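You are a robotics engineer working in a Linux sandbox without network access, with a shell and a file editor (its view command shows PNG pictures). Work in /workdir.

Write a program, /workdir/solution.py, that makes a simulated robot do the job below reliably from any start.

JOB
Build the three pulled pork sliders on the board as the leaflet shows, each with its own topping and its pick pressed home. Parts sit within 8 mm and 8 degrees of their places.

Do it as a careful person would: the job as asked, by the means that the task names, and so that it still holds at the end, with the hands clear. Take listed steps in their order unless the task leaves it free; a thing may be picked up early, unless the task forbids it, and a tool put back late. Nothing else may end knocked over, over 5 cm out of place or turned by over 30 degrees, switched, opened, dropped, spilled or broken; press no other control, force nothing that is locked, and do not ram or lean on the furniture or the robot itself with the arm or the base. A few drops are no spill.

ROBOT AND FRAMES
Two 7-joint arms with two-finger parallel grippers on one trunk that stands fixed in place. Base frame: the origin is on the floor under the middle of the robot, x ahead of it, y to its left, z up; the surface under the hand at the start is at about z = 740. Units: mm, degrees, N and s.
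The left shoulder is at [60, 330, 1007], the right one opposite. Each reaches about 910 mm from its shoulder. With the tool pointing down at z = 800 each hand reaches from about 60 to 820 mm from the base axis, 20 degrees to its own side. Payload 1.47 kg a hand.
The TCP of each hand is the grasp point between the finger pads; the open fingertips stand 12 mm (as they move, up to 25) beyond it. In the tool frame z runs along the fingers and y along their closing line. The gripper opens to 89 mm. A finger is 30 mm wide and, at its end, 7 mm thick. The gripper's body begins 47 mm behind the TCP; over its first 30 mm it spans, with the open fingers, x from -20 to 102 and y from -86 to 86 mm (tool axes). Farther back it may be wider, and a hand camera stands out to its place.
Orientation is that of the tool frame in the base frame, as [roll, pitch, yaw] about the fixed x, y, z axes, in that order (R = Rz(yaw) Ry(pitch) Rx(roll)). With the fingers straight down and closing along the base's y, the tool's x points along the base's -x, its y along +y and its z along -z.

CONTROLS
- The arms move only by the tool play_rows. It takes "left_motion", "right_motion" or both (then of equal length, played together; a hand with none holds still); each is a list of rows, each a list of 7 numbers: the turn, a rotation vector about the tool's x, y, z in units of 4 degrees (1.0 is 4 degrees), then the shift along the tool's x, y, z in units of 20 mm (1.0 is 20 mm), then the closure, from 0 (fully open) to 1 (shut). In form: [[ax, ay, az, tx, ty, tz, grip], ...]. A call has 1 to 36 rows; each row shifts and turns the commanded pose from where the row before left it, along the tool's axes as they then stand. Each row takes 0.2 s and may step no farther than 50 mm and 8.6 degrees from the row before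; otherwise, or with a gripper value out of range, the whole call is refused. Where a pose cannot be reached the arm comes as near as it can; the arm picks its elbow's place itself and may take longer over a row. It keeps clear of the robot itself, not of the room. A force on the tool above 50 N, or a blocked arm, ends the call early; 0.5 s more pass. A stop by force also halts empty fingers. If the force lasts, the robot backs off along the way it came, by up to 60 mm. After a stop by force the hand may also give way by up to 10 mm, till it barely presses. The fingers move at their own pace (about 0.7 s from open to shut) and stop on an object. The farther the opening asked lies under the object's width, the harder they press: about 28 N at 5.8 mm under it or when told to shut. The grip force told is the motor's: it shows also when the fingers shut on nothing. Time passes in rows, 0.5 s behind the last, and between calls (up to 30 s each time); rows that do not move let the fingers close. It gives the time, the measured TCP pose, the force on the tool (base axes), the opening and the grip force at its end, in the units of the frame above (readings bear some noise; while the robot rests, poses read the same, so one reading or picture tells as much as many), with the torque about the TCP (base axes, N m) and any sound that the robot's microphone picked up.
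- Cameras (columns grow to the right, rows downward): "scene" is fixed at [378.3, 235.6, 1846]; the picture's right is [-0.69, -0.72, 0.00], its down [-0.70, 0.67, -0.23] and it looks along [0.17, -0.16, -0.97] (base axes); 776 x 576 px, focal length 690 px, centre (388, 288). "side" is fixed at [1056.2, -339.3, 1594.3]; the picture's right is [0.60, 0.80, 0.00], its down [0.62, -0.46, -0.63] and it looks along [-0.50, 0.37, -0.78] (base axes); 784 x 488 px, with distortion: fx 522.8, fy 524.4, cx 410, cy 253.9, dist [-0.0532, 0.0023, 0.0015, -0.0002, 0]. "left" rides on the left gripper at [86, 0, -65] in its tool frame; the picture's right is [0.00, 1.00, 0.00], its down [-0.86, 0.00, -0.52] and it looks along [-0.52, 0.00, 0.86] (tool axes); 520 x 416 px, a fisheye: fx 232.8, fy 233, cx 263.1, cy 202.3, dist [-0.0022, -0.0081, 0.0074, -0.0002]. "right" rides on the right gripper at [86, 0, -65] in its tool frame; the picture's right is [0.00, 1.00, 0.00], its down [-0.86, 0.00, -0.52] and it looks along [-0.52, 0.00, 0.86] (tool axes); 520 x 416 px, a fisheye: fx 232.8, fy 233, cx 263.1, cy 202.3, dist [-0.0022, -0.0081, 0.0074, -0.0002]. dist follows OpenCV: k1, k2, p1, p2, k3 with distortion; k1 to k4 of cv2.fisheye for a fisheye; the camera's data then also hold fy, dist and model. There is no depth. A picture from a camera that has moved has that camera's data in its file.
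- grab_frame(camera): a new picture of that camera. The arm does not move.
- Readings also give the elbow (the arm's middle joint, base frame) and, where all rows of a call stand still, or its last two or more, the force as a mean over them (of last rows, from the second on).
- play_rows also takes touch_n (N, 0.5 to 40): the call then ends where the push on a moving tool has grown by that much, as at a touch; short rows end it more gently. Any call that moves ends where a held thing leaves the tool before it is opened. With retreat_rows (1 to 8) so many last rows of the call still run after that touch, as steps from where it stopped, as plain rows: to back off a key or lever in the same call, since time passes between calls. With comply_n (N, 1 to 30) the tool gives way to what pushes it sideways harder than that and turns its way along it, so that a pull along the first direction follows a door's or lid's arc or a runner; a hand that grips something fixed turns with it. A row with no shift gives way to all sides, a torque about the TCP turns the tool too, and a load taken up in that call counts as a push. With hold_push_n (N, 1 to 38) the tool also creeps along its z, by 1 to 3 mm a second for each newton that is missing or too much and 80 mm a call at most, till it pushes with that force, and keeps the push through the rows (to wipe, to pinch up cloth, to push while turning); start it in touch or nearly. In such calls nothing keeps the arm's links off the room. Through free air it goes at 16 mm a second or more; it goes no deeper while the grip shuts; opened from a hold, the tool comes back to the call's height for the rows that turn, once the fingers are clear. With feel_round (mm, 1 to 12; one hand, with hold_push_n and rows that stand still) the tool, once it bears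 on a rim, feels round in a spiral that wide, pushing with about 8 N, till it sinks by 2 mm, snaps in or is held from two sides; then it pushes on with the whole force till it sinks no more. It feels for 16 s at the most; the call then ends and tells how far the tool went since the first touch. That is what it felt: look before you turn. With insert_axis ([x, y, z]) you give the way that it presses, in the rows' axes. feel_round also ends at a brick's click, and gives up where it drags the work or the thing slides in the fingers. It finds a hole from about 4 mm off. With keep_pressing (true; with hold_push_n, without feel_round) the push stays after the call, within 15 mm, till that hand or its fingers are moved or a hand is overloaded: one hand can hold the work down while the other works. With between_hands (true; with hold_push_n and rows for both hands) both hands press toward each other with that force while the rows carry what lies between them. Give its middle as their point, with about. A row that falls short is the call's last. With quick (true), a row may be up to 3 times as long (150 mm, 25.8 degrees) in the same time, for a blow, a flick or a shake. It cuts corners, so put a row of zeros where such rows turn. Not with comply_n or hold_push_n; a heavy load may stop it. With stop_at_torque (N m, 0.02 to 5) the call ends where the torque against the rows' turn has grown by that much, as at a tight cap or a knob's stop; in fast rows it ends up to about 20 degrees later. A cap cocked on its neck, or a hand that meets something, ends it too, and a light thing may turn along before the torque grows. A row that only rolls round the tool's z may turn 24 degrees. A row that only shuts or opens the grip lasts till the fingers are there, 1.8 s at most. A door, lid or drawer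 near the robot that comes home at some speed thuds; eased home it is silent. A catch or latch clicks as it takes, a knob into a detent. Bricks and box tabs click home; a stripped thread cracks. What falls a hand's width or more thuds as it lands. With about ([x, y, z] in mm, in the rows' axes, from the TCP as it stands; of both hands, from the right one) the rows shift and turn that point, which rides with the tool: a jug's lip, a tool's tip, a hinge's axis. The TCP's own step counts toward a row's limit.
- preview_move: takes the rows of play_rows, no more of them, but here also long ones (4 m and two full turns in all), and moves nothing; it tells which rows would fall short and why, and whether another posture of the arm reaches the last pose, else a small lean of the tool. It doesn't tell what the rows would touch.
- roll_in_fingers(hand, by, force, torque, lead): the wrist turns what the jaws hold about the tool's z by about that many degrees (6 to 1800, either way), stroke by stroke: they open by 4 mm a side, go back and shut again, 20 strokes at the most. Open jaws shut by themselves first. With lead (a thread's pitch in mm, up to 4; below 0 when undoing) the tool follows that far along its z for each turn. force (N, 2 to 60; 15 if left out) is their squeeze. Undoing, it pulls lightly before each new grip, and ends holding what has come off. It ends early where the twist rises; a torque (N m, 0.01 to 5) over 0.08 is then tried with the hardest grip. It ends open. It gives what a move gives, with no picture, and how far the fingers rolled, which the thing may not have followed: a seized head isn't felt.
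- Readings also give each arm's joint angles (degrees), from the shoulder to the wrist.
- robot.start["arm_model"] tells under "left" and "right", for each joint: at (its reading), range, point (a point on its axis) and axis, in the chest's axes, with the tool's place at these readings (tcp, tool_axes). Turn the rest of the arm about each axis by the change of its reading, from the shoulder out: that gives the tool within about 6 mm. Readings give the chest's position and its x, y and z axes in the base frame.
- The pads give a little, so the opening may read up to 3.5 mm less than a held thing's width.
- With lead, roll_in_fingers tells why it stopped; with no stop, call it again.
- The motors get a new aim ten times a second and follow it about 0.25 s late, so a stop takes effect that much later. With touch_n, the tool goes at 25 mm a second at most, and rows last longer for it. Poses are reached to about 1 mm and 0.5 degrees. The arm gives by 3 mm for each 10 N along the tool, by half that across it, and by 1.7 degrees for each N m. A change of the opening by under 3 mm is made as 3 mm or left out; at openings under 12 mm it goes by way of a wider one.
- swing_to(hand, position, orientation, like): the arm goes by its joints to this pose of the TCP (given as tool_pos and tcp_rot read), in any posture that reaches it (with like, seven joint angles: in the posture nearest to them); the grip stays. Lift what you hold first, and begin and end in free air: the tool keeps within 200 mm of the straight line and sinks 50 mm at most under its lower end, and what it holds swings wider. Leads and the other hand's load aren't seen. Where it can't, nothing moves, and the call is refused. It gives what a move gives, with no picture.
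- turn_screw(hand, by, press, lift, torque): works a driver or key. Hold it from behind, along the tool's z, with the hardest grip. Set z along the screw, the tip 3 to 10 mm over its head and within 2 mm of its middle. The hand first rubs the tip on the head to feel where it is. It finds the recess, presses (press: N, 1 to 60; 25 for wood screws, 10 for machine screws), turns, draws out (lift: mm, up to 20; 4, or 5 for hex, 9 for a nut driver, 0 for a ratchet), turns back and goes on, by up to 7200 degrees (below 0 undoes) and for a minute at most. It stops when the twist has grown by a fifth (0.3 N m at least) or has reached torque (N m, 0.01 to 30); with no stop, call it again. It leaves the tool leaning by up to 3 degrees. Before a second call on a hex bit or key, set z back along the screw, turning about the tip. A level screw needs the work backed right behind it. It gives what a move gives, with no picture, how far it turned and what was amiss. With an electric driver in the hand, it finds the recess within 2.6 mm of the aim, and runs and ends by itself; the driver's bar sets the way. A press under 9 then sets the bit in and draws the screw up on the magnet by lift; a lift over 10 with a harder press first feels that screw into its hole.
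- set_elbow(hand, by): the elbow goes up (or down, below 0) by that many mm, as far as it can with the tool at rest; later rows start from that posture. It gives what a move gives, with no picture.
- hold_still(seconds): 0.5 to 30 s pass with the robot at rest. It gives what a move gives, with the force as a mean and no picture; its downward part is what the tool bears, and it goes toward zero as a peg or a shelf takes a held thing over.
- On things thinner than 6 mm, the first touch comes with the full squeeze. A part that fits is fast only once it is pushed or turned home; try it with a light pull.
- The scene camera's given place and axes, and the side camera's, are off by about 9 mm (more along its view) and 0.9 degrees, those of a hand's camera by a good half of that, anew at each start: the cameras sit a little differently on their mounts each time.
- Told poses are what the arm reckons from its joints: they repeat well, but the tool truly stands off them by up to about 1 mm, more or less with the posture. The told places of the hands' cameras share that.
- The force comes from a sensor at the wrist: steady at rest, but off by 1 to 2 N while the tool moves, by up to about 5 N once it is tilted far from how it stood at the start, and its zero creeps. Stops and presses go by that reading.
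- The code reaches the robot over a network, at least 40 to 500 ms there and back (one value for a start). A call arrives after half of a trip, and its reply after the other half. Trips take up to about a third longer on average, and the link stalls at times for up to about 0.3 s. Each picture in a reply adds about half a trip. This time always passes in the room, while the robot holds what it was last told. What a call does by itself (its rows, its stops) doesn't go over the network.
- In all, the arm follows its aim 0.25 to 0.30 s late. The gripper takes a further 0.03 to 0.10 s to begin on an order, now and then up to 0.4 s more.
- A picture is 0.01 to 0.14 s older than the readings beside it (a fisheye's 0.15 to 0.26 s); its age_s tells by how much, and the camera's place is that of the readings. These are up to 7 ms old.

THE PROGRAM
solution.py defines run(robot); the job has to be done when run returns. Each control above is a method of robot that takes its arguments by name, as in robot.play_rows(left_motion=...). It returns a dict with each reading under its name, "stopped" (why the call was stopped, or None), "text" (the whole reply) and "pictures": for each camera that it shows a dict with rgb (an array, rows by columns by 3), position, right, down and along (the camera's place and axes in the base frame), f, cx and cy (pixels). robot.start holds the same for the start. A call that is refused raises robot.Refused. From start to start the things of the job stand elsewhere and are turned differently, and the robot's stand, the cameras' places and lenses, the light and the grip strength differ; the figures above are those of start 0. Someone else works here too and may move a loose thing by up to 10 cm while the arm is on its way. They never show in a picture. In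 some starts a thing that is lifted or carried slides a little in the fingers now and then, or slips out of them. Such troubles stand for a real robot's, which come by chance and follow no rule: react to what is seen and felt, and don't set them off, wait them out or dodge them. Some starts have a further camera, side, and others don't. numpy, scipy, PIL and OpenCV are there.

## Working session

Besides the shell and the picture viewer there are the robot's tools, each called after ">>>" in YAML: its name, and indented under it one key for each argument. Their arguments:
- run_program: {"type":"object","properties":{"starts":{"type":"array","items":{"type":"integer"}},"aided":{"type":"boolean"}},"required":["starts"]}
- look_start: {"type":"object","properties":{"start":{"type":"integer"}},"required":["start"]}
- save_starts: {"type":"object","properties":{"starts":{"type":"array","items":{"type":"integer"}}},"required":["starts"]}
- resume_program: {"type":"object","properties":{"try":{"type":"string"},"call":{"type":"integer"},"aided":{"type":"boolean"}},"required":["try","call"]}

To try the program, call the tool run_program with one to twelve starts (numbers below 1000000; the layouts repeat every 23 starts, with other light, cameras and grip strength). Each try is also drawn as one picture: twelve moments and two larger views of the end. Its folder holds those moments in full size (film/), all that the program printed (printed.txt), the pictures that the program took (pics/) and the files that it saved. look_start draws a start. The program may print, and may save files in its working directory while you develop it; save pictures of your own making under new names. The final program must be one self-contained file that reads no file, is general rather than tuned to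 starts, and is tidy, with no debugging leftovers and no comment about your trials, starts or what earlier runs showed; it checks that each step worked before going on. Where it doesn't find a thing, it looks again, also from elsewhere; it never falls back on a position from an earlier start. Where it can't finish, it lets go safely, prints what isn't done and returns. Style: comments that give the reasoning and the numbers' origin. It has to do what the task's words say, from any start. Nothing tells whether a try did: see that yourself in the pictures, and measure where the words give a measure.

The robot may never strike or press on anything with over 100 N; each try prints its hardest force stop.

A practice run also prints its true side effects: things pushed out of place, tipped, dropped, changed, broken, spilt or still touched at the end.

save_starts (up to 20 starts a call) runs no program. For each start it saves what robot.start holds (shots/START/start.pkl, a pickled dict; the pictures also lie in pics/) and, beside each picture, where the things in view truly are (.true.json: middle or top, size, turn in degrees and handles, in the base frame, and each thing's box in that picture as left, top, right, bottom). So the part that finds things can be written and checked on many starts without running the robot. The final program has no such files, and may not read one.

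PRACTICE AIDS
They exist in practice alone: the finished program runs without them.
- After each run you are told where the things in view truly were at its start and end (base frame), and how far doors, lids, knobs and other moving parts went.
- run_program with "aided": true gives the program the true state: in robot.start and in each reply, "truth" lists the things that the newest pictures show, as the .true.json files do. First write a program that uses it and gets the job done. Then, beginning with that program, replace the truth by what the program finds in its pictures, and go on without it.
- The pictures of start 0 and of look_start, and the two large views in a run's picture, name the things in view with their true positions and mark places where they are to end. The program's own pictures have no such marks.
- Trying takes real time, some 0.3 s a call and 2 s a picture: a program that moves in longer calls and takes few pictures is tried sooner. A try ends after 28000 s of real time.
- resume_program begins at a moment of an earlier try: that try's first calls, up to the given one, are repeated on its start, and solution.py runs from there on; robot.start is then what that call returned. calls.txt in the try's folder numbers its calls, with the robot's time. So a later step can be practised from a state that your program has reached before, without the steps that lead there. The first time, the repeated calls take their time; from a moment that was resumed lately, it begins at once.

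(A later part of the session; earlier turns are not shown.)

```bash
cd /workdir && cat w/p1.py
```

```text
"""Builds the three pulled pork sliders on the board, layer by layer as the leaflet shows.

The fixed scene camera only tells roughly where things are. All fine work goes by the hand cameras, which are first
calibrated on the rings printed on the board. Each part is then sighted from two heights, gripped lightly, measured
again in the fingers beside its stack, set down by touch and checked from above. A step that fails raises Trouble:
the hands let go, the part is searched for, laid face up again if it has tumbled, and the step is done anew.

Lengths are in mm, angles in degrees and forces in N, in the base frame. A part's "foot" is the middle of its
underside. A "heading" is the direction, about the base's z, toward which the fingers lean.
"""

from collections import namedtuple
from itertools import chain, product

import cv2
import numpy as np
from scipy.ndimage import binary_erosion, maximum_filter1d
from scipy.optimize import least_squares
from scipy.spatial.transform import Rotation

# ---------------------------------------------------------------- the things

# Heights: the table's is given; the others add the measured sizes of the things that stand on it.
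TABLE_Z = 740.0
DISH_Z, RIM_Z = 744.0, 753.0  # floor and rim of the three dishes
BOARD_Z = 758.0
HOLDER_Z, PICK_REST_Z = 768.0, 747.0  # top of the picks' holder, and the point of a pick that stands in it
LEVELS = (DISH_Z, 764.0, 785.0, 805.0)  # heights to search at, from a dish up to a topped stack, about 20 apart
WORK_AREA = (280, 880, -640, 700)  # x from, x to, y from, y to: as much of the table as the arms reach

BOARD_HALF = np.array([145.0, 58.0])  # the board measures 290 by 116
RING_RADIUS, RING_PITCH = 33.3, 88.0  # the three rings printed along its middle

# A hue is (log red/green, log green/blue) less the table's, which cancels the light and the camera's colour cast.
# A third number tells how much more log red than the table the thing has in full light, and so when it clips.
# All are measured in the hand cameras' pictures.
TABLE_HUE, WOOD_HUE, STEM_HUE = (0.0, 0.0, 0.0), (0.44, 0.56, 0.85), (0.35, 0.45, 1.0)

# squeeze: the opening that holds the part with about 4 N, or with 2 N for the springy buns and pickle, on which the
# force swings as the fingers close. It lies under the width, as the pads and the food give.
# hue, back: of the upper and the lower face. grain: the scatter of log brightness over the upper face.
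# outline: (radius, height) of the rings that can make up the part's silhouette; of a pick, those of its head.
Part = namedtuple("Part", "name radius height squeeze hue back grain outline")
DOME = ((28.3, 2), (28.3, 8), (26, 15), (19, 22), (8, 26.5))
HEAD = ((4.8, 46), (5.9, 49), (5.9, 56), (4.3, 60))
BOTTOM = Part("bun bottom", 29, 16, 51.5, (0.37, 0.55, 1.0), (0.60, 0.94, 0.9), 0.0, ((27.0, 2), (27.6, 16)))
PORK = Part("pulled pork", 27, 18, 50.7, (0.51, 0.42, 0.6), (0.50, 0.38, 0.6), 0.12, ((26.7, 0), (26.7, 16)))
COLESLAW = Part("coleslaw", 25, 10, 45.7, (0.23, 0.43, 1.0), (0.23, 0.45, 1.0), 0.044, ((24.3, 0), (24.3, 10)))
PICKLE = Part("pickle", 24, 10, 42.5, (0.21, 0.86, 0.85), (-0.02, 1.30, 0.2), 0.038, ((22.5, 0), (22.5, 10)))
ONION = Part("onion", 25, 10, 46.0, (0.36, 0.08, 1.05), (1.10, -0.50, 0.6), 0.076, ((24.3, 0), (24.3, 10)))
TOP = Part("bun top", 29, 27, 51.5, (0.58, 0.86, 0.9), (0.58, 0.92, 0.9), 0.044, DOME)
YELLOW = Part("yellow pick", 7, 60, 0, (0.39, 1.42, 1.0), (0.39, 1.42, 1.0), 0, HEAD)
GREEN = Part("green pick", 7, 60, 0, (-0.36, 0.73, -0.1), (-0.36, 0.73, -0.1), 0, HEAD)
PURPLE = Part("purple pick", 7, 60, 0, (0.60, -0.48, 0.25), (0.60, -0.48, 0.25), 0, HEAD)

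# The leaflet's steps, each from the left slider to the right one.
LAYERS = [(BOTTOM,) * 3, (PORK,) * 3, (COLESLAW, PICKLE, ONION), (TOP,) * 3]
PICKS = (YELLOW, GREEN, PURPLE)
PARTS = (BOTTOM, PORK, COLESLAW, PICKLE, ONION, TOP) + PICKS

PICK_DEPTH = 21.0  # from a pick's point to its collar, which sits on the bun's crown when it is home
PICK_GRIP = 39.0  # from a pick's point to where the fingers end on it: 7 under the head, well clear of the bun
ALLOWED = 5.0  # of the job's 8 mm; the rest is left for the error of measuring, which is under 3
DENT_FORCE = 7.0  # soft food keeps a dent from here on

# ---------------------------------------------------------------- the robot

CAMERA_IN_TOOL = np.array([86.0, 0.0, -65.0])
FULL_GAP = 89.0
TILT = 30.0  # at this lean of the tool its camera looks straight down, and the arm reaches farther
TRAVEL_Z = 915.0  # a finished slider is 868 high, and the fingertips stand up to 25 beyond the TCP
HIGH_Z = 980.0  # for swings, which may sink by 50, and for wide views
STILL = [0] * 6
UP = np.array([0.0, 0.0, 1.0])


class Trouble(Exception):
    """A step went wrong in a way that a fresh attempt may mend."""


def unit(degrees):
    """Level unit vectors in these directions."""
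    angle = np.radians(degrees)
    return np.stack([np.cos(angle), np.sin(angle), np.zeros_like(angle)], -1)


def bearing(vector):
    return np.degrees(np.arctan2(vector[1], vector[0]))


def wrapped(degrees):
    return (degrees + 180) % 360 - 180


def apart(a, b):
    """Distance by the first two coordinates, as seen from above."""
    return np.linalg.norm(np.asarray(a)[..., :2] - np.asarray(b)[..., :2], axis=-1)


def at_height(point, z):
    return np.array([point[0], point[1], z])


def normalised(vectors):
    return vectors / (np.linalg.norm(vectors, axis=-1, keepdims=True) + 1e-9)


def square(centre, half):
    return centre[0] - half, centre[0] + half + 0.01, centre[1] - half, centre[1] + half + 0.01


def grid(area, z, step):
    """Points that cover an area at the height z, with x along the rows."""
    x, y = np.meshgrid(np.arange(area[0], area[1], step), np.arange(area[2], area[3], step), indexing="ij")
    return np.dstack([x, y, np.full(x.shape, z)])


SPOKES = unit(np.arange(0, 360, 7.5))


# ---------------------------------------------------------------- pictures

TO_RGB = np.array([[3, 3, 3], [2, -1, -1], [1, 1, -2]]) / 3  # from a colour back to its log red, green and blue


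class View:
    """A picture that is read at points of the room. Its colours are (log brightness, hue), less the table's."""

    def __init__(self, picture, mount=np.zeros(6)):
        self.picture = picture
        self.set_mount(mount)
        rgb = cv2.GaussianBlur(picture["rgb"].astype(np.float32), (0, 0), 0.6)
        red, green, blue = np.log(rgb + 6).transpose(2, 0, 1)  # the 6 keeps the grain small in the dark
        colour = np.dstack([(red + green + blue) / 3, red - green, green - blue])
        lit = colour[::4, ::4][rgb[::4, ::4].mean(2) > 24]  # without the black fingers and the fisheye's border
        # The blue table is the coldest thing in view: begin with the coldest eighth and home in on its cluster.
        warmth = lit[:, 1] + lit[:, 2]
        table = np.median(lit[warmth <= np.percentile(warmth, 12)], 0)
        for _ in range(4):
            table = np.median(lit[np.linalg.norm(lit[:, 1:] - table[1:], axis=1) < 0.08], 0)
        self.colour = colour - table
        self.ceiling = np.log(255 + 6) - table @ TO_RGB

    def set_mount(self, mount):
        """Corrects the camera's told pose by a shift and a turn in its own axes."""
        told = np.array([self.picture[key] for key in ("right", "down", "along")], float)
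        self.position = np.array(self.picture["position"], float) + mount[:3] @ told
        self.axes = Rotation.from_rotvec(mount[3:], degrees=True).as_matrix() @ told

    def project(self, points):
        lens = self.picture
        x, y, z = np.moveaxis((points - self.position) @ self.axes.T, -1, 0)
        if lens.get("model") == "fisheye":
            off_axis = np.hypot(x, y) + 1e-9
            angle = np.arctan2(off_axis, z)
            scale = angle * np.polyval([*lens["dist"][3::-1], 1], angle ** 2) / off_axis
        else:
            scale = 1 / np.maximum(z, 1e-3)
        return np.stack([lens["cx"] + lens["f"] * x * scale,
                         lens["cy"] + lens.get("fy", lens["f"]) * y * scale], -1)

    def sample(self, points):
        """The colours at these points; NaN outside the picture."""
        pixels = self.project(points).astype(np.float32)
        colour = cv2.remap(self.colour, pixels.reshape(-1, pixels.shape[-2], 2), None,
                           cv2.INTER_LINEAR, borderValue=(np.nan,) * 3)
        return colour.reshape(*pixels.shape[:-1], 3)

    def across(self, points, normals, offsets):
        """Colour profiles across an edge. Each is the mean of four lines side by side, against the grain."""
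        lines = points[:, None] + offsets[:, None] * normals[:, None]
        side = np.cross(normals, UP)[:, None]
        return np.mean([self.sample(lines + k * side) for k in (-1.2, -0.4, 0.4, 1.2)], 0)

    def onto(self, points, z):
        """Slides points along their lines of sight to the height z."""
        ray = points - self.position
        return self.position + ray * ((z - self.position[2]) / ray[..., 2])[..., None]

    def likeness(self, colour, hue, spread=(0.08, 0.13)):
        """1 for the very hue, falling off as a bell. Green/blue scatters more than red/green.

        A bright camera clips a light thing, so what a colour lacks of blue, green or red for the hue does not count
        where it would lie over the ceiling, as far as such a thing can get there.
        """
        lack = np.subtract(hue[:2], colour[..., 1:])
        red, green, blue = np.moveaxis(colour @ TO_RGB - self.ceiling, -1, 0)
        hidden = np.maximum(hue[2] - np.cumsum([0, *hue[:2]]) - self.ceiling, 0)
        lack[..., 1] += np.clip(blue - lack[..., 1], 0, hidden[2])
        lack += np.multiply.outer(np.clip(green + lack[..., 1], 0, hidden[1]), [1, -1])
        lack[..., 0] -= np.clip(red + lack[..., 0], 0, hidden[0])
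        return np.nan_to_num(np.exp(-0.5 * ((lack / spread) ** 2).sum(-1)))

    def shows(self, points, hue, spread=(0.08, 0.13)):
        return self.likeness(self.sample(points), hue, spread)

    def covered(self, points):
        """Where anything but the bare table is seen."""
        return self.shows(points, TABLE_HUE, (0.12, 0.18)) < 0.3


def peak(score, offsets):
    """Each row's peak: its offset, refined by a parabola, and its height, which is 0 where there is no true peak."""
    score = np.nan_to_num(score, nan=-9)
    i = score[:, 1:-1].argmax(1) + 1
    before, top, after = (score[np.arange(len(i)), i + k] for k in (-1, 0, 1))
    real = (top >= np.maximum(before, after)) & (np.minimum(before, after) > -9)
    shift = 0.5 * (before - after) / np.minimum(before - 2 * top + after, -1e-9)
    return offsets[i] + np.clip(shift, -1, 1) * (offsets[1] - offsets[0]), np.where(real, top, 0)


# ---------------------------------------------------------------- seeing the board, whose pose is (x, y, yaw)

def ring_centres(board):
    return at_height(board, BOARD_Z) + np.outer([-1, 0, 1], unit(board[2])) * RING_PITCH


def spot_board(view):
    """The rough pose of a board-sized patch of wood with none in a margin of 20 round it, or None."""
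    points = grid(WORK_AREA, BOARD_Z, 5)
    wood = view.shows(points, WOOD_HUE, (0.12, 0.2)).astype(np.float32)
    offsets = grid(square((0, 0), 170), 0, 5)
    best, board = 0.35, None  # a full view scores near 1, so this lets an arm hide half of the board
    for yaw in range(0, 180, 4):
        beyond = (np.abs(offsets @ unit(np.array([yaw, yaw + 90])).T) - BOARD_HALF).max(-1)
        inner, outer = beyond < 0, (beyond > 0) & (beyond < 20)
        kernel = (inner / inner.sum() - outer / outer.sum()).astype(np.float32)
        score = cv2.filter2D(wood, -1, kernel, borderType=cv2.BORDER_CONSTANT)
        if score.max() > best:
            best = score.max()
            board = np.array([*points[np.unravel_index(score.argmax(), score.shape)][:2], yaw], float)
    return board


def fit_board(view, known):
    """Refines a pose by the board's four edges, which stay in view when the rings are built over; or gives None."""
    board, scale = known, 1.0  # the scale takes up an error in the camera's distance
    for reach in (20, 8, 4):
        points, normals = [], []
        for turn, (out, length) in zip(range(0, 360, 90), [BOARD_HALF, BOARD_HALF[::-1]] * 2):
            normal, along = unit(board[2] + turn), unit(board[2] + turn + 90)
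            edge = at_height(board, BOARD_Z) + scale * out * normal
            if (view.position - edge) @ normal > 0:
                edge[2] = TABLE_Z  # this side faces the camera, so the wood ends down at the table
            points += [edge + s * along for s in np.linspace(16 - length, length - 16, 24)]  # corners are round
            normals += [normal] * 24
        points, normals = np.array(points), np.array(normals)
        offsets = np.arange(-reach - 3, reach + 3.1, 0.5)
        colour = view.across(points, normals, offsets)
        # From wood to table the warmth drops by 1. An edge counts only with wood 3 inside and table 3 outside.
        warmth = colour[..., 1] + colour[..., 2]
        at, drop = peak(warmth[:, 3:-9] - warmth[:, 9:-3], offsets[6:-6])
        index = np.rint((at - offsets[0]) / 0.5).astype(int)
        inside, outside = (colour[np.arange(len(at)), index + k] for k in (-6, 6))
        keep = ((drop > 0.3) & (view.likeness(outside, TABLE_HUE, (0.15, 0.2)) > 0.4)
                & (view.likeness(inside, WOOD_HUE, (0.15, 0.2)) > 0.4))
        # The unknowns are x, y, yaw and scale (in per cent); weak priors hold those that no edge shows.
        arms = points - at_height(board, 0)
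        design = np.c_[normals[:, :2], np.radians(np.cross(arms, normals)[:, 2]), (arms * normals).sum(1) / 100]
        fit = least_squares(lambda d: np.r_[(design @ d - at)[keep], d * [0.02, 0.02, 0.02, 0.2]],
                            np.zeros(4), loss="soft_l1" if reach > 8 else "cauchy", f_scale=reach / 6)
        board, scale = board + fit.x[:3], scale + fit.x[3] / 100
    ends, sides = (keep & (np.abs(design @ fit.x - at) < 1.5)).reshape(2, 2, 24).sum((0, 2))
    if min(ends, sides) >= 12 and abs(scale - 1) < 0.25:  # half an edge of either kind fixes the pose
        return board
    # With both ends hidden, the long sides can still confirm that the board has stayed where it was.
    unmoved = sides >= 16 and apart(ring_centres(board), ring_centres(known)).max() < 4
    return known if unmoved else None


def calibrate(views, boards):
    """The error of a hand camera's mount and the board's pose that make the rings agree in all views."""
    normals = np.tile(SPOKES, (3, 1))
    ring = np.repeat(np.arange(3), len(SPOKES))
    prior = np.array([0.4, 0.4, 0.4, 4, 4, 4])  # the mount is told to about 5 mm and half a degree
    solution = np.r_[np.zeros(6), boards[-1]]
    for reach in (12, 5):
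        offsets = np.arange(-reach, reach + 0.1, 0.5)
        sightings = []
        for view, board in zip(views, boards):
            # A ring is a line that is darker than the wood 2 to either side of it.
< truncated 40 characters >[ring] + RING_RADIUS * normals
            light = view.across(points, normals, offsets)[..., 0]
            at, depth = peak(np.minimum(light[:, :-8], light[:, 8:]) - light[:, 4:-4], offsets[4:-4])
            rays = (points + at[:, None] * normals - view.position) @ view.axes.T
            on_wood = (depth > 0.05) & (view.shows(points - 6 * normals, WOOD_HUE, (0.15, 0.2)) > 0.4)
            sightings.append((view, rays[on_wood], ring[on_wood]))

        def misses(unknown):
            out = []
            for view, rays, which in sightings:
                view.set_mount(unknown[:6])
                points = view.onto(view.position + rays @ view.axes, BOARD_Z)
                out.append(apart(points, ring_centres(unknown[6:])[which]) - RING_RADIUS)
            return np.concatenate(out)

        solution = least_squares(lambda u: np.r_[misses(u), u[:6] * prior], solution, loss="soft_l1").x
        miss = np.abs(misses(solution))
        boards = [solution[6:]] * len(views)
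    if len(miss) < 60 * len(views) or np.median(miss) > 0.7:  # over a ring in each view, to within a pixel
        raise Trouble("the board's rings do not agree between the pictures")
    print("  calibrated", len(miss), np.percentile(miss, [50, 90]).round(2).tolist(), solution.round(2).tolist())  # DBG
    return solution[:6], solution[6:]


# ---------------------------------------------------------------- seeing parts that lie flat

# swell: by how much the radius looks larger than it should. support: the share of the outline that is seen.
Fix = namedtuple("Fix", "foot swell support")


def eye_level(part):
    """The height of the part's widest ring, by which it is located."""
    return max(part.outline)[1]


def slide(view, part, foot, z):
    """The foot that the part has if it is seen in the same direction, but stands at the height z."""
    rim = eye_level(part) * UP
    return view.onto(foot + rim, z + rim[2]) - rim


def silhouette(view, part, foot):
    """The outermost point of the part along each spoke, as this camera sees it."""
    z = foot[2] + part.outline[-1][1]
    circles = np.array([view.onto(foot + height * UP + radius * SPOKES, z) for radius, height in part.outline])
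    return circles[(circles * SPOKES).sum(-1).argmax(0), np.arange(len(SPOKES))]


def part_likeness(view, colour, part):
    """Strong hues change more with the light, and a pick's small head blends with what lies behind it."""
    return view.likeness(colour, part.hue, 0.05 + 0.05 * np.abs(part.hue[:2]) * [1, 2] * (2 if part in PICKS else 1))


def could_be(view, colour, part):
    """The colour has to fit this part, and no other part much better. Clipped ones can fit several alike.

    A pick needs only a faint fit, as a sheen on its glossy head can wash out nearly half of the hue.
    """
    scores = {kind: part_likeness(view, colour, kind) for kind in PARTS}
    return scores[part] > max(0.002 if part in PICKS else 0.1, 0.6 * max(scores.values()))


def measure(view, part, foot, reach):
    """Fits the part's silhouette to the picture within reach of foot, at that height. Gives a Fix, or None.

    Buns on wood differ little in colour, so the part's own colour is learnt from its core, and an edge is where a
    profile passes from that to whatever lies outside.
    """
    foot = np.array(foot, float)
    band = int(min(5, round(part.radius / 2)))  # samples, 0.5 apart, on either side of an edge
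    kernel = np.r_[-np.linspace(0.4, 1.6, band), 0, np.linspace(1.6, 0.4, band)] / band
    design = np.c_[SPOKES[:, :2], np.ones(len(SPOKES))]  # the unknowns are x, y and the swell
    for reach, core_size in ((reach, 0.55), (2, 0.8), (1, 0.85)):
        points = silhouette(view, part, foot)
        middle = points.mean(0)
        core = view.sample(middle + np.linspace(0.25, core_size, 10)[:, None, None] * (points - middle)).reshape(-1, 3)
        core = core[view.likeness(core, part.hue, (0.3, 0.45)) > 0.5]
        if len(core) < 200:  # of 480
            return None
        weight = np.linalg.inv(np.cov(core.T) + np.diag([0.15, 0.025, 0.035]) ** 2)  # shade changes the hue little
        limit = np.ceil(1.5 * reach) + 3 + band / 2
        offsets = np.arange(-limit, limit + 0.1, 0.5)
        change = view.across(points, SPOKES, offsets) - core.mean(0)
        windows = np.lib.stride_tricks.sliding_window_view(change, 2 * band + 1, axis=1)
        outside = windows[..., band + 2:].mean(-1)
        direction = outside @ weight
        contrast = (direction * outside).sum(-1)
        share = np.einsum("ijk,ijkl->ijl", direction, windows) / (contrast[..., None] + 1e-9)
        edge = np.nan_to_num(np.clip(share, 0, 1) @ kernel * contrast / (contrast + 5))
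        offsets = offsets[band:-band]
        # Try every whole shift, so that no neighbouring edge captures the fit; then refine on the edges near the best.
        span = np.arange(-reach, reach + 0.1)
        guesses = np.stack(np.meshgrid(span, span, np.arange(-2, 2.1) * part.radius / 25), -1).reshape(-1, 3)
        index = np.rint((guesses @ design.T - offsets[0]) / 0.5).astype(int)
        best = guesses[edge[np.arange(len(SPOKES)), index].sum(1).argmax()]
        at, strength = peak(np.where(np.abs(offsets - (design @ best)[:, None]) <= 2.6, edge, np.nan), offsets)
        keep = strength > 0.2
        fit = least_squares(lambda d: np.r_[(design @ d - at)[keep], 0.2 * (d - best)], best,
                            loss="cauchy", f_scale=0.7)
        z = foot[2] + eye_level(part)
        foot[:2] += (view.onto(middle + [*fit.x[:2], 0], z) - view.onto(middle, z))[:2]
    support = (keep & (np.abs(design @ fit.x - at) < 1.5)).mean()
    if support < 0.35 or not could_be(view, np.median(core, 0), part):  # a third of a circle still gives its middle
        return None
    return Fix(foot, fit.x[2], support)


def spot(view, part, area, base):
    """The feet of all parts of this kind that lie face up in the area, at about the height base."""
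    step = 2 if part.radius > 10 else 1.5
    radius = max(part.outline)[0]
    points = grid(area, base + eye_level(part), step)
    colour = np.nan_to_num(view.sample(points))
    size = int(radius * 1.1 / step) | 1
    score = part_likeness(view, cv2.blur(colour, (size, size)), part)
    if score.max() < 0.3:
        return []
    # The hue alone would also fit the board and the leaflet, so a round edge of the right size has to go with it.
    colour = cv2.GaussianBlur(colour, (0, 0), 0.8) * np.float32([0.5, 2, 1.5])
    rim = 0
    for spoke in SPOKES[::3]:
        inner, outer = (np.roll(colour, -np.rint(spoke[:2] * r / step).astype(int), (0, 1))
                        for r in (radius - 3, radius + 3))
        rim = rim + np.minimum(np.linalg.norm(inner - outer, axis=2) / 0.25, 1) / len(SPOKES[::3])
    score = (np.sqrt(score) * rim ** 2).astype(np.float32)
    tops = (score > 0.35) & (score == cv2.dilate(score, np.ones((size | 7, size | 7), np.uint8)))
    found = []
    for point in points[tops][np.argsort(-score[tops])][:8]:
        fix = measure(view, part, at_height(point, base), max(3, part.radius // 5))
        if fix and fix.support > 0.5 and all(apart(fix.foot, other) > part.radius for other in found):
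            found.append(fix.foot)
    return found


def triangulate(part, sightings):
    """The foot, with its height, from several (view, foot); and by how much the lines of sight miss it."""
    rays = [(view.position, view.onto(foot + eye_level(part) * UP, view.position[2] - 1) - view.position)
            for view, foot in sightings]
    design = np.vstack([np.c_[np.eye(2), ray[:2]] for _, ray in rays])
    target = np.concatenate([origin[:2] + ray[:2] * origin[2] for origin, ray in rays])
    point = np.linalg.lstsq(design, target, rcond=None)[0]
    return point - eye_level(part) * UP, np.abs(design @ point - target).max()


def bare_ring(view, fix):
    """Tells an empty ring from a bun bottom, whose hue and outline it nearly has.

    A bun's cut face is lighter than the wood beside it by about 0.3 and less red by 0.1, and its radius looks 1.3 less
    than the ring's. Weighted alike, these add up to about 0.85 for a bun and to -0.1 for a ring.
    """
    inner, outer = (view.sample(fix.foot + radius * SPOKES) for radius in (24, 38))
    step = (inner - outer)[view.likeness(outer, WOOD_HUE, (0.15, 0.2)) > 0.4]
    return len(step) > 0 and np.median(step, 0) @ [1, -3, 0] - 0.3 * fix.swell < 0.35


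def find_hole(view, foot):
    """The hole in a bun top's crown, or None: a spot that is an eighth darker than its surroundings."""
    points = grid(square(foot, 12), foot[2] + TOP.height, 0.25)
    light = np.nan_to_num(view.sample(points)[..., 0])
    dark = cv2.GaussianBlur(light, (0, 0), 16) - cv2.GaussianBlur(light, (0, 0), 4)  # over 4 mm and over 1 mm
    darkest = points[np.unravel_index(dark.argmax(), dark.shape)]
    if dark.max() < 0.12 or apart(darkest, foot) > 7:
        return None
    weight = np.maximum(dark - dark.max() / 2, 0) * (apart(points, darkest) < 4)
    return np.average(points.reshape(-1, 3), 0, weight.ravel())


def face_up(view, part, foot):
    """Tells a flat part's sides apart by their hues, or, where these are alike, by the plainness of the underside."""
    points = grid(square(foot, 30), foot[2] + part.height, 0.5)
    colour, core = np.nan_to_num(view.sample(points)), apart(points, foot) < 0.7 * part.radius
    if apart(part.hue, part.back) > 0.3:
        hue = colour[core].mean(0)[1:]
        return apart(hue, part.hue) < apart(hue, part.back)
    grain = cv2.GaussianBlur(colour[..., 0], (0, 0), 1.2) - cv2.GaussianBlur(colour[..., 0], (0, 0), 4)
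    print("  grain %.3f" % grain[core].std())  # DBG
    return grain[core].std() > 0.55 * part.grain


# ---------------------------------------------------------------- seeing parts that have tumbled

def waist(part):
    """The height of the middle of the part's widest band. A tumbled part is given by this centre and its axis."""
    radii, heights = np.transpose(part.outline)
    return heights[radii > radii.max() - 1].mean()


def centre_height(part, lean):
    """How high the middle of a leaning disc stands above its lowest point."""
    return part.radius * np.abs(np.sin(np.radians(lean))) + part.height / 2 * np.abs(np.cos(np.radians(lean)))


def either_side(view, colour, part, slack=1.0):
    """Likeness to either face, or to a blend of both, as the rim and glare give it."""
    return np.max([view.likeness(colour, hue, slack * (0.07 + 0.1 * np.abs(hue[:2])) * [1, 1.5])
                   for hue in np.linspace(part.hue, part.back, 4)], 0)


def farthest(part, axes, directions):
    """From the centre of a part with these axes to its farthest point in these directions."""
    radii, heights = (np.array(part.outline) - [0, waist(part)]).T
    along = (axes * directions).sum(-1, keepdims=True)
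    ring = (heights * along + radii * np.sqrt(1.0001 - along ** 2)).argmax(-1)[..., None]
    return heights[ring] * axes + radii[ring] * normalised(directions - along * axes)


def rim_score(view, part, poses):
    """How well each (centre, axis) fits, from 0 to 1: the part's hue inside its silhouette, and an edge all along."""
    centres, axes = poses[:, None, :3], poses[:, None, 3:]
    distance = np.linalg.norm(centres - view.position, axis=-1, keepdims=True)
    sight = (centres - view.position) / distance
    first = normalised(np.cross(axes, sight))
    squash = 0.25 + 0.75 * np.abs((axes * sight).sum(-1, keepdims=True))  # spreads the points over a slim ellipse
    outward = normalised(squash * SPOKES[1::2, :1] * first + SPOKES[1::2, 1:2] * np.cross(sight, first))
    arms = farthest(part, axes, normalised(outward - sight * part.radius / distance))
    core, inner, outer = (view.sample(centres + arm) for arm in (0.55 * arms, arms - 2 * outward, arms + 2 * outward))
    edge = np.nan_to_num(np.linalg.norm((inner - outer) * [0.5, 2, 1.5], axis=-1))
    rim = edge / (edge + 0.2) * either_side(view, inner, part, 1.5)
    return rim.mean(1) * np.sqrt(either_side(view, core, part).mean(1))


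def fit_stem(views, head):
    """A pick's axis, from its point to its head, and the share of the stem that is seen along it.

    The stem is a line of pale wood that is lighter or warmer, by 0.1 or more, than what lies 3 to either side of it.
    """
    azimuth, rise = np.meshgrid(np.arange(0, 360, 1.5), np.radians(np.arange(-89, 90, 2)))
    axes = (unit(azimuth) * np.cos(rise)[..., None] + np.multiply.outer(np.sin(rise), UP)).reshape(-1, 1, 3)
    points = head - np.arange(10, 51, 4)[:, None] * axes
    seen = []
    for view in views:
        side = 3 * normalised(np.cross(axes, points - view.position))
        left, colour, right = (view.sample(points + k * side) for k in (-1, 0, 1))
        ridge = np.nan_to_num(colour - np.maximum(left, right)).max(-1).clip(0)
        seen.append((np.tanh(ridge / 0.1) * view.likeness(colour, STEM_HUE, (0.2, 0.25))).mean(1))
    share = np.mean(seen, 0)
    return axes[share.argmax(), 0], share.max()


def fit_tumbled(views, part, centre):
    """Centre, upward axis and score. The score has many peaks, so poses are drawn ever closer round the best ones."""
    random = np.random.default_rng(0)
    poses = np.array([[*centre, *UP], [*centre, *-UP]])
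    for spread in np.geomspace(1, 0.04, 12):
        drawn = random.choice(poses, 1200) + spread * random.normal(size=(1200, 6)) * np.repeat([12, 0.7], 3)
        drawn[:, 3:] = normalised(drawn[:, 3:])
        drawn[:, 2] = np.maximum(drawn[:, 2], TABLE_Z - 2 - farthest(part, drawn[:, 3:], -UP)[:, 2])  # not in the table
        drawn = np.vstack([poses, drawn])
        score = np.mean([rim_score(view, part, drawn) for view in views], 0)
        poses = drawn[np.argsort(-score)[:30]]
    if part in PICKS:
        axis, share = fit_stem(views, poses[0, :3])
        print("  stem", score.max().round(2), share.round(2))  # DBG
        return poses[0, :3], axis, np.sqrt(score.max() * share)
    return poses[0, :3], poses[0, 3:] * np.sign(poses[0, 5]), score.max()


def spot_tumbled(view, part, area, taken):
    """The best fit of such a part in the area, however it lies, leaving out those at the centres taken; or None."""
    step, least = (1.2, 0.12) if part in PICKS else (3, 0.3)  # a pick's collar can hide most of its small head
    points = grid(area, BOARD_Z + 4, step)
    colour = cv2.blur(np.nan_to_num(view.sample(points)), (3, 3))
    score = cv2.GaussianBlur(either_side(view, colour, part), (0, 0), 3)
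    for centre in taken:
        score[apart(view.onto(points, centre[2]), centre) < part.radius] = 0
    tops = (score > least) & (score == cv2.dilate(score, np.ones((15, 15), np.uint8)))
    fits = [fit_tumbled([view], part, point) for point in points[tops][np.argsort(-score[tops])][:8]]
    fits = [fit for fit in fits if all(apart(view.onto(fit[0], centre[2]), centre) > 15 for centre in taken)]
    return max(fits, key=lambda fit: fit[2], default=None)
```

```bash
cd /workdir && cat w/p2.py
```

```text
# ---------------------------------------------------------------- moving

def tool_axes(heading, tilt=TILT):
    """The tool's axes, as columns, with the fingers leaning toward heading and closing level across it."""
    ahead, lean = unit(heading), np.radians(tilt)
    x = np.cos(lean) * ahead + np.sin(lean) * UP
    z = np.sin(lean) * ahead - np.cos(lean) * UP
    return np.column_stack([x, np.cross(z, x), z])


def fingertip(gap):
    """How far beyond the TCP the tips stand. They swing on an arc, from 12 when open to 25 when shut."""
    return np.interp(gap, [0, 18, 49, 58, 71, 89], [25, 25.5, 23.3, 21.9, 18.7, 12.7])


def underside(gap):
    """The points of the leaning gripper that can meet something, in the tool's axes: fingers, body and wrist."""
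    tip = fingertip(gap)
    finger = [(0, tip), (7, tip), (13, tip - 18), (22, -18), (42, -40)]  # (outward from the pad, z); it is 30 wide
    points = [(x, side * (gap / 2 + out), z) for x in (-15, 0, 15) for side in (-1, 1) for out, z in finger]
    points += [(-20, y, -47) for y in np.linspace(-86, 86, 15)]
    points += [(-58, y, z) for y in (-22, -7, 7, 22) for z in (-80, -95, -110, -130)]
    return np.array(points)


def clear_height(position, shape, things):
    """The TCP height that keeps a shape 9 above all things within 20 of it. A thing is (x, y, radius, top)."""
    near = apart((position + shape)[:, None], things) < things[:, 2] + 20
    return (things[:, 3] + 9 - shape[:, None, 2])[near].max(initial=0)


class Hand:
    """One arm with its gripper and camera. It works in its shoulder's polar coordinates, which spares the wrist."""

    def __init__(self, robot, side):
        self.robot, self.side = robot, side
        self.outward = 1 if side == "left" else -1
        self.shoulder = np.array([60.0, 330.0 * self.outward, 0.0])
        self.mount = np.zeros(6)
        self.asked_gap = FULL_GAP
        self.parked = False
        self.load = None
        self.heard = ""
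        self.read(robot.start)

    def read(self, reply):
        self.position = np.array(reply[self.side + "_tool_pos"], float)
        self.axes = Rotation.from_euler("xyz", reply[self.side + "_tcp_rot"], degrees=True).as_matrix()
        outward = self.azimuth(self.position)
        self.heading = outward + wrapped(bearing(self.axes[:, 1]) + 90 - outward)  # as the wrist is wound
        self.tilt = np.degrees(np.arctan2(self.axes[:, 2] @ unit(self.heading), -self.axes[2, 2]))
        self.joints = np.array(reply[self.side + "_joint angles"], float)
        self.force = np.array(reply[self.side + "_wrist_force"], float)
        self.gap = reply[self.side + "_finger_gap"]
        self.grip_force = reply[self.side + "_finger_force"]
        self.stopped = reply["stopped"] or ""
        self.heard += str(reply.get("heard") or "")

    def azimuth(self, point):
        return bearing(point - self.shoulder)

    def strain(self, points, limit=770):
        """How far points lie outside the easy reach. The leaning tool gets from 340 to 838 from the shoulder."""
        reach = apart(points, self.shoulder)
        return max(np.max(reach) - limit, 380 - np.min(reach), 0)

    def holds(self):
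        """Empty fingers read up to 0.2 N at their asked opening, and more only when they are shut on each other."""
        return self.grip_force > 0.4 and self.gap > 2

    def play(self, steps, **options):
        rows = [[*map(float, step), 1 - self.asked_gap / FULL_GAP] for step in steps]
        self.parked = False
        for first in range(0, len(rows), 36):
            self.read(self.robot.play_rows(**{self.side + "_motion": rows[first:first + 36]}, **options))
            if self.stopped:
                break

    def route(self, target, heading, tilt=TILT, step=40):
        """Poses, a step apart, on an arc round the shoulder."""
        start, end = ([apart(p, self.shoulder), self.azimuth(p), p[2], h, t]
                      for p, h, t in ((self.position, self.heading, self.tilt), (target, heading, tilt)))
        change = np.subtract(end, start)
        length = np.linalg.norm([change[0], np.radians(change[1]) * max(start[0], end[0]), change[2]])
        count = int(np.ceil(max(length / step, np.hypot(*change[3:]) / 7.5, 1)))
        return [(self.shoulder + reach * unit(azimuth) + z * UP, tool_axes(h, t))
                for reach, azimuth, z, h, t in np.linspace(start, end, count + 1)[1:]]

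    def steps(self, poses):
        """Rows through these poses, in units of 4 degrees and 20 mm, and under a row's limit of 8.6 and 50."""
        position, axes = self.position, self.axes
        for next_position, next_axes in poses:
            turn = Rotation.from_matrix(axes.T @ next_axes).as_rotvec(degrees=True)
            shift = next_position - position
            count = int(max(np.linalg.norm(shift) / 45, np.linalg.norm(turn) / 8)) + 1
            for _ in range(count):
                yield [*turn / count / 4, *axes.T @ shift / count / 20]
                axes = axes @ Rotation.from_rotvec(turn / count, degrees=True).as_matrix()
            position = next_position
        yield STILL  # the arm follows a good row late

    def follow(self, poses, **options):
        """Goes through the poses and tells whether it got to the last, to within 3 mm and 3 degrees."""
        position, axes = poses[-1]
        for _ in range(4):
            self.play(self.steps(poses), **options)
            twist = np.degrees(Rotation.from_matrix(axes.T @ self.axes).magnitude())
            miss = max(np.linalg.norm(self.position - position), twist)
            if not self.stopped and miss < 3:
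                return True
            if not self.stopped: print("  short", self.position - position, miss, self.joints)  # DBG
            # Go on after a small miss, and after an alarm that the thing has left the tool while it is still held.
            near_miss = not self.stopped and miss < 15
            if not (near_miss or "left the tool" in self.stopped and self.holds()):
                break
            poses = poses[np.argmin([np.linalg.norm(place - self.position) for place, _ in poses]):]
        return False

    def move(self, target, heading=None, tilt=None, step=40, **options):
        heading = self.heading if heading is None else heading
        tilt = self.tilt if tilt is None else tilt
        return self.follow(self.route(target, heading, tilt, step), **options)

    def rise(self, z):
        for tilt in (self.tilt, TILT, TILT):  # turning the tool could sweep what stands near, so it comes second
            if self.position[2] > z - 3 or self.move(at_height(self.position, z), tilt=tilt):
                return
        if self.position[2] < z - 15 and not self.swing(at_height(self.position, z), self.heading):
            raise Trouble("the %s hand cannot rise" % self.side)

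    def posture(self, position, axes):
        """Joint angles for a pose, by the arm's model, with the elbow up and the upper arm hardly rolled."""
        model = self.robot.start["arm_model"][self.side]
        chest = np.array(self.robot.start["chest position"])

        def miss(joints):
            turn, shift = np.eye(3), chest
            for point, axis, angle in zip(np.array(model["point"]), np.array(model["axis"]), joints - model["at"]):
                joint = Rotation.from_rotvec(axis * angle, degrees=True).as_matrix()
                turn, shift = turn @ joint, shift + turn @ (point - joint @ point)
            twist = Rotation.from_matrix(turn @ np.transpose(model["tool_axes"]) @ axes.T).as_rotvec()
            return np.r_[turn @ model["tcp"] + shift - position, 300 * twist, 0.05 * joints[2]]

        return least_squares(miss, [0, 30, 0, 100, 0, 20, 0], bounds=np.transpose(model["range"])).x

    def swing(self, position, heading, tilt=TILT):
        """Goes by the joints into the plain posture for a pose, and tells whether it got there."""
        axes = tool_axes(heading, tilt)
        self.parked = False
        try:
            self.read(self.robot.swing_to(
                hand=self.side, position=position.tolist(), like=self.posture(position, axes).tolist(),
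                orientation=Rotation.from_matrix(axes).as_euler("xyz", degrees=True).tolist()))
        except self.robot.Refused:
            return False
        return np.linalg.norm(self.position - position) < 3

    def travel(self, target, heading, tilt=TILT):
        """Goes through the free air. Rows can wind up the upper arm's and the forearm's roll; a swing unwinds them."""
        self.rise(TRAVEL_Z)
        if np.abs(self.joints[[2, 4]]).max() < 70 and self.move(target, heading, tilt) and abs(self.joints[2]) < 70:
            return
        self.rise(HIGH_Z)
        print("  unwinding", self.joints, self.position, self.heading, self.tilt, target, heading)  # DBG
        self.swing(at_height(target, max(target[2], HIGH_Z)), heading, tilt)
        if not self.move(target, heading, tilt):
            raise Trouble("the %s hand does not get to %s" % (self.side, target.round()))

    def parking_pose(self):
        """High up on the hand's own side, out of the other arm's way and of the scene camera's view of the board."""
        heading = 25 * self.outward
        return self.shoulder + 480 * unit(heading) + HIGH_Z * UP, heading

    def park(self):
        if not self.parked:
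            self.travel(*self.parking_pose())
            self.parked = True

    def set_gap(self, gap):
        self.asked_gap = gap
        for _ in range(3):  # a call that ends early may leave the fingers on their way
            self.play([STILL] * 2)
            if not self.stopped:
                break

    def look(self):
        return View(self.robot.grab_frame(camera=self.side)["pictures"][self.side], self.mount)

    def look_down(self, point, z=TRAVEL_Z, short=0):
        """A picture from over the point, or from short of it, which puts the point farther from the fingers."""
        heading = self.azimuth(point)
        target = point - tool_axes(heading) @ CAMERA_IN_TOOL - short * unit(heading)
        self.travel(at_height(target, z), heading)
        return self.look()
```

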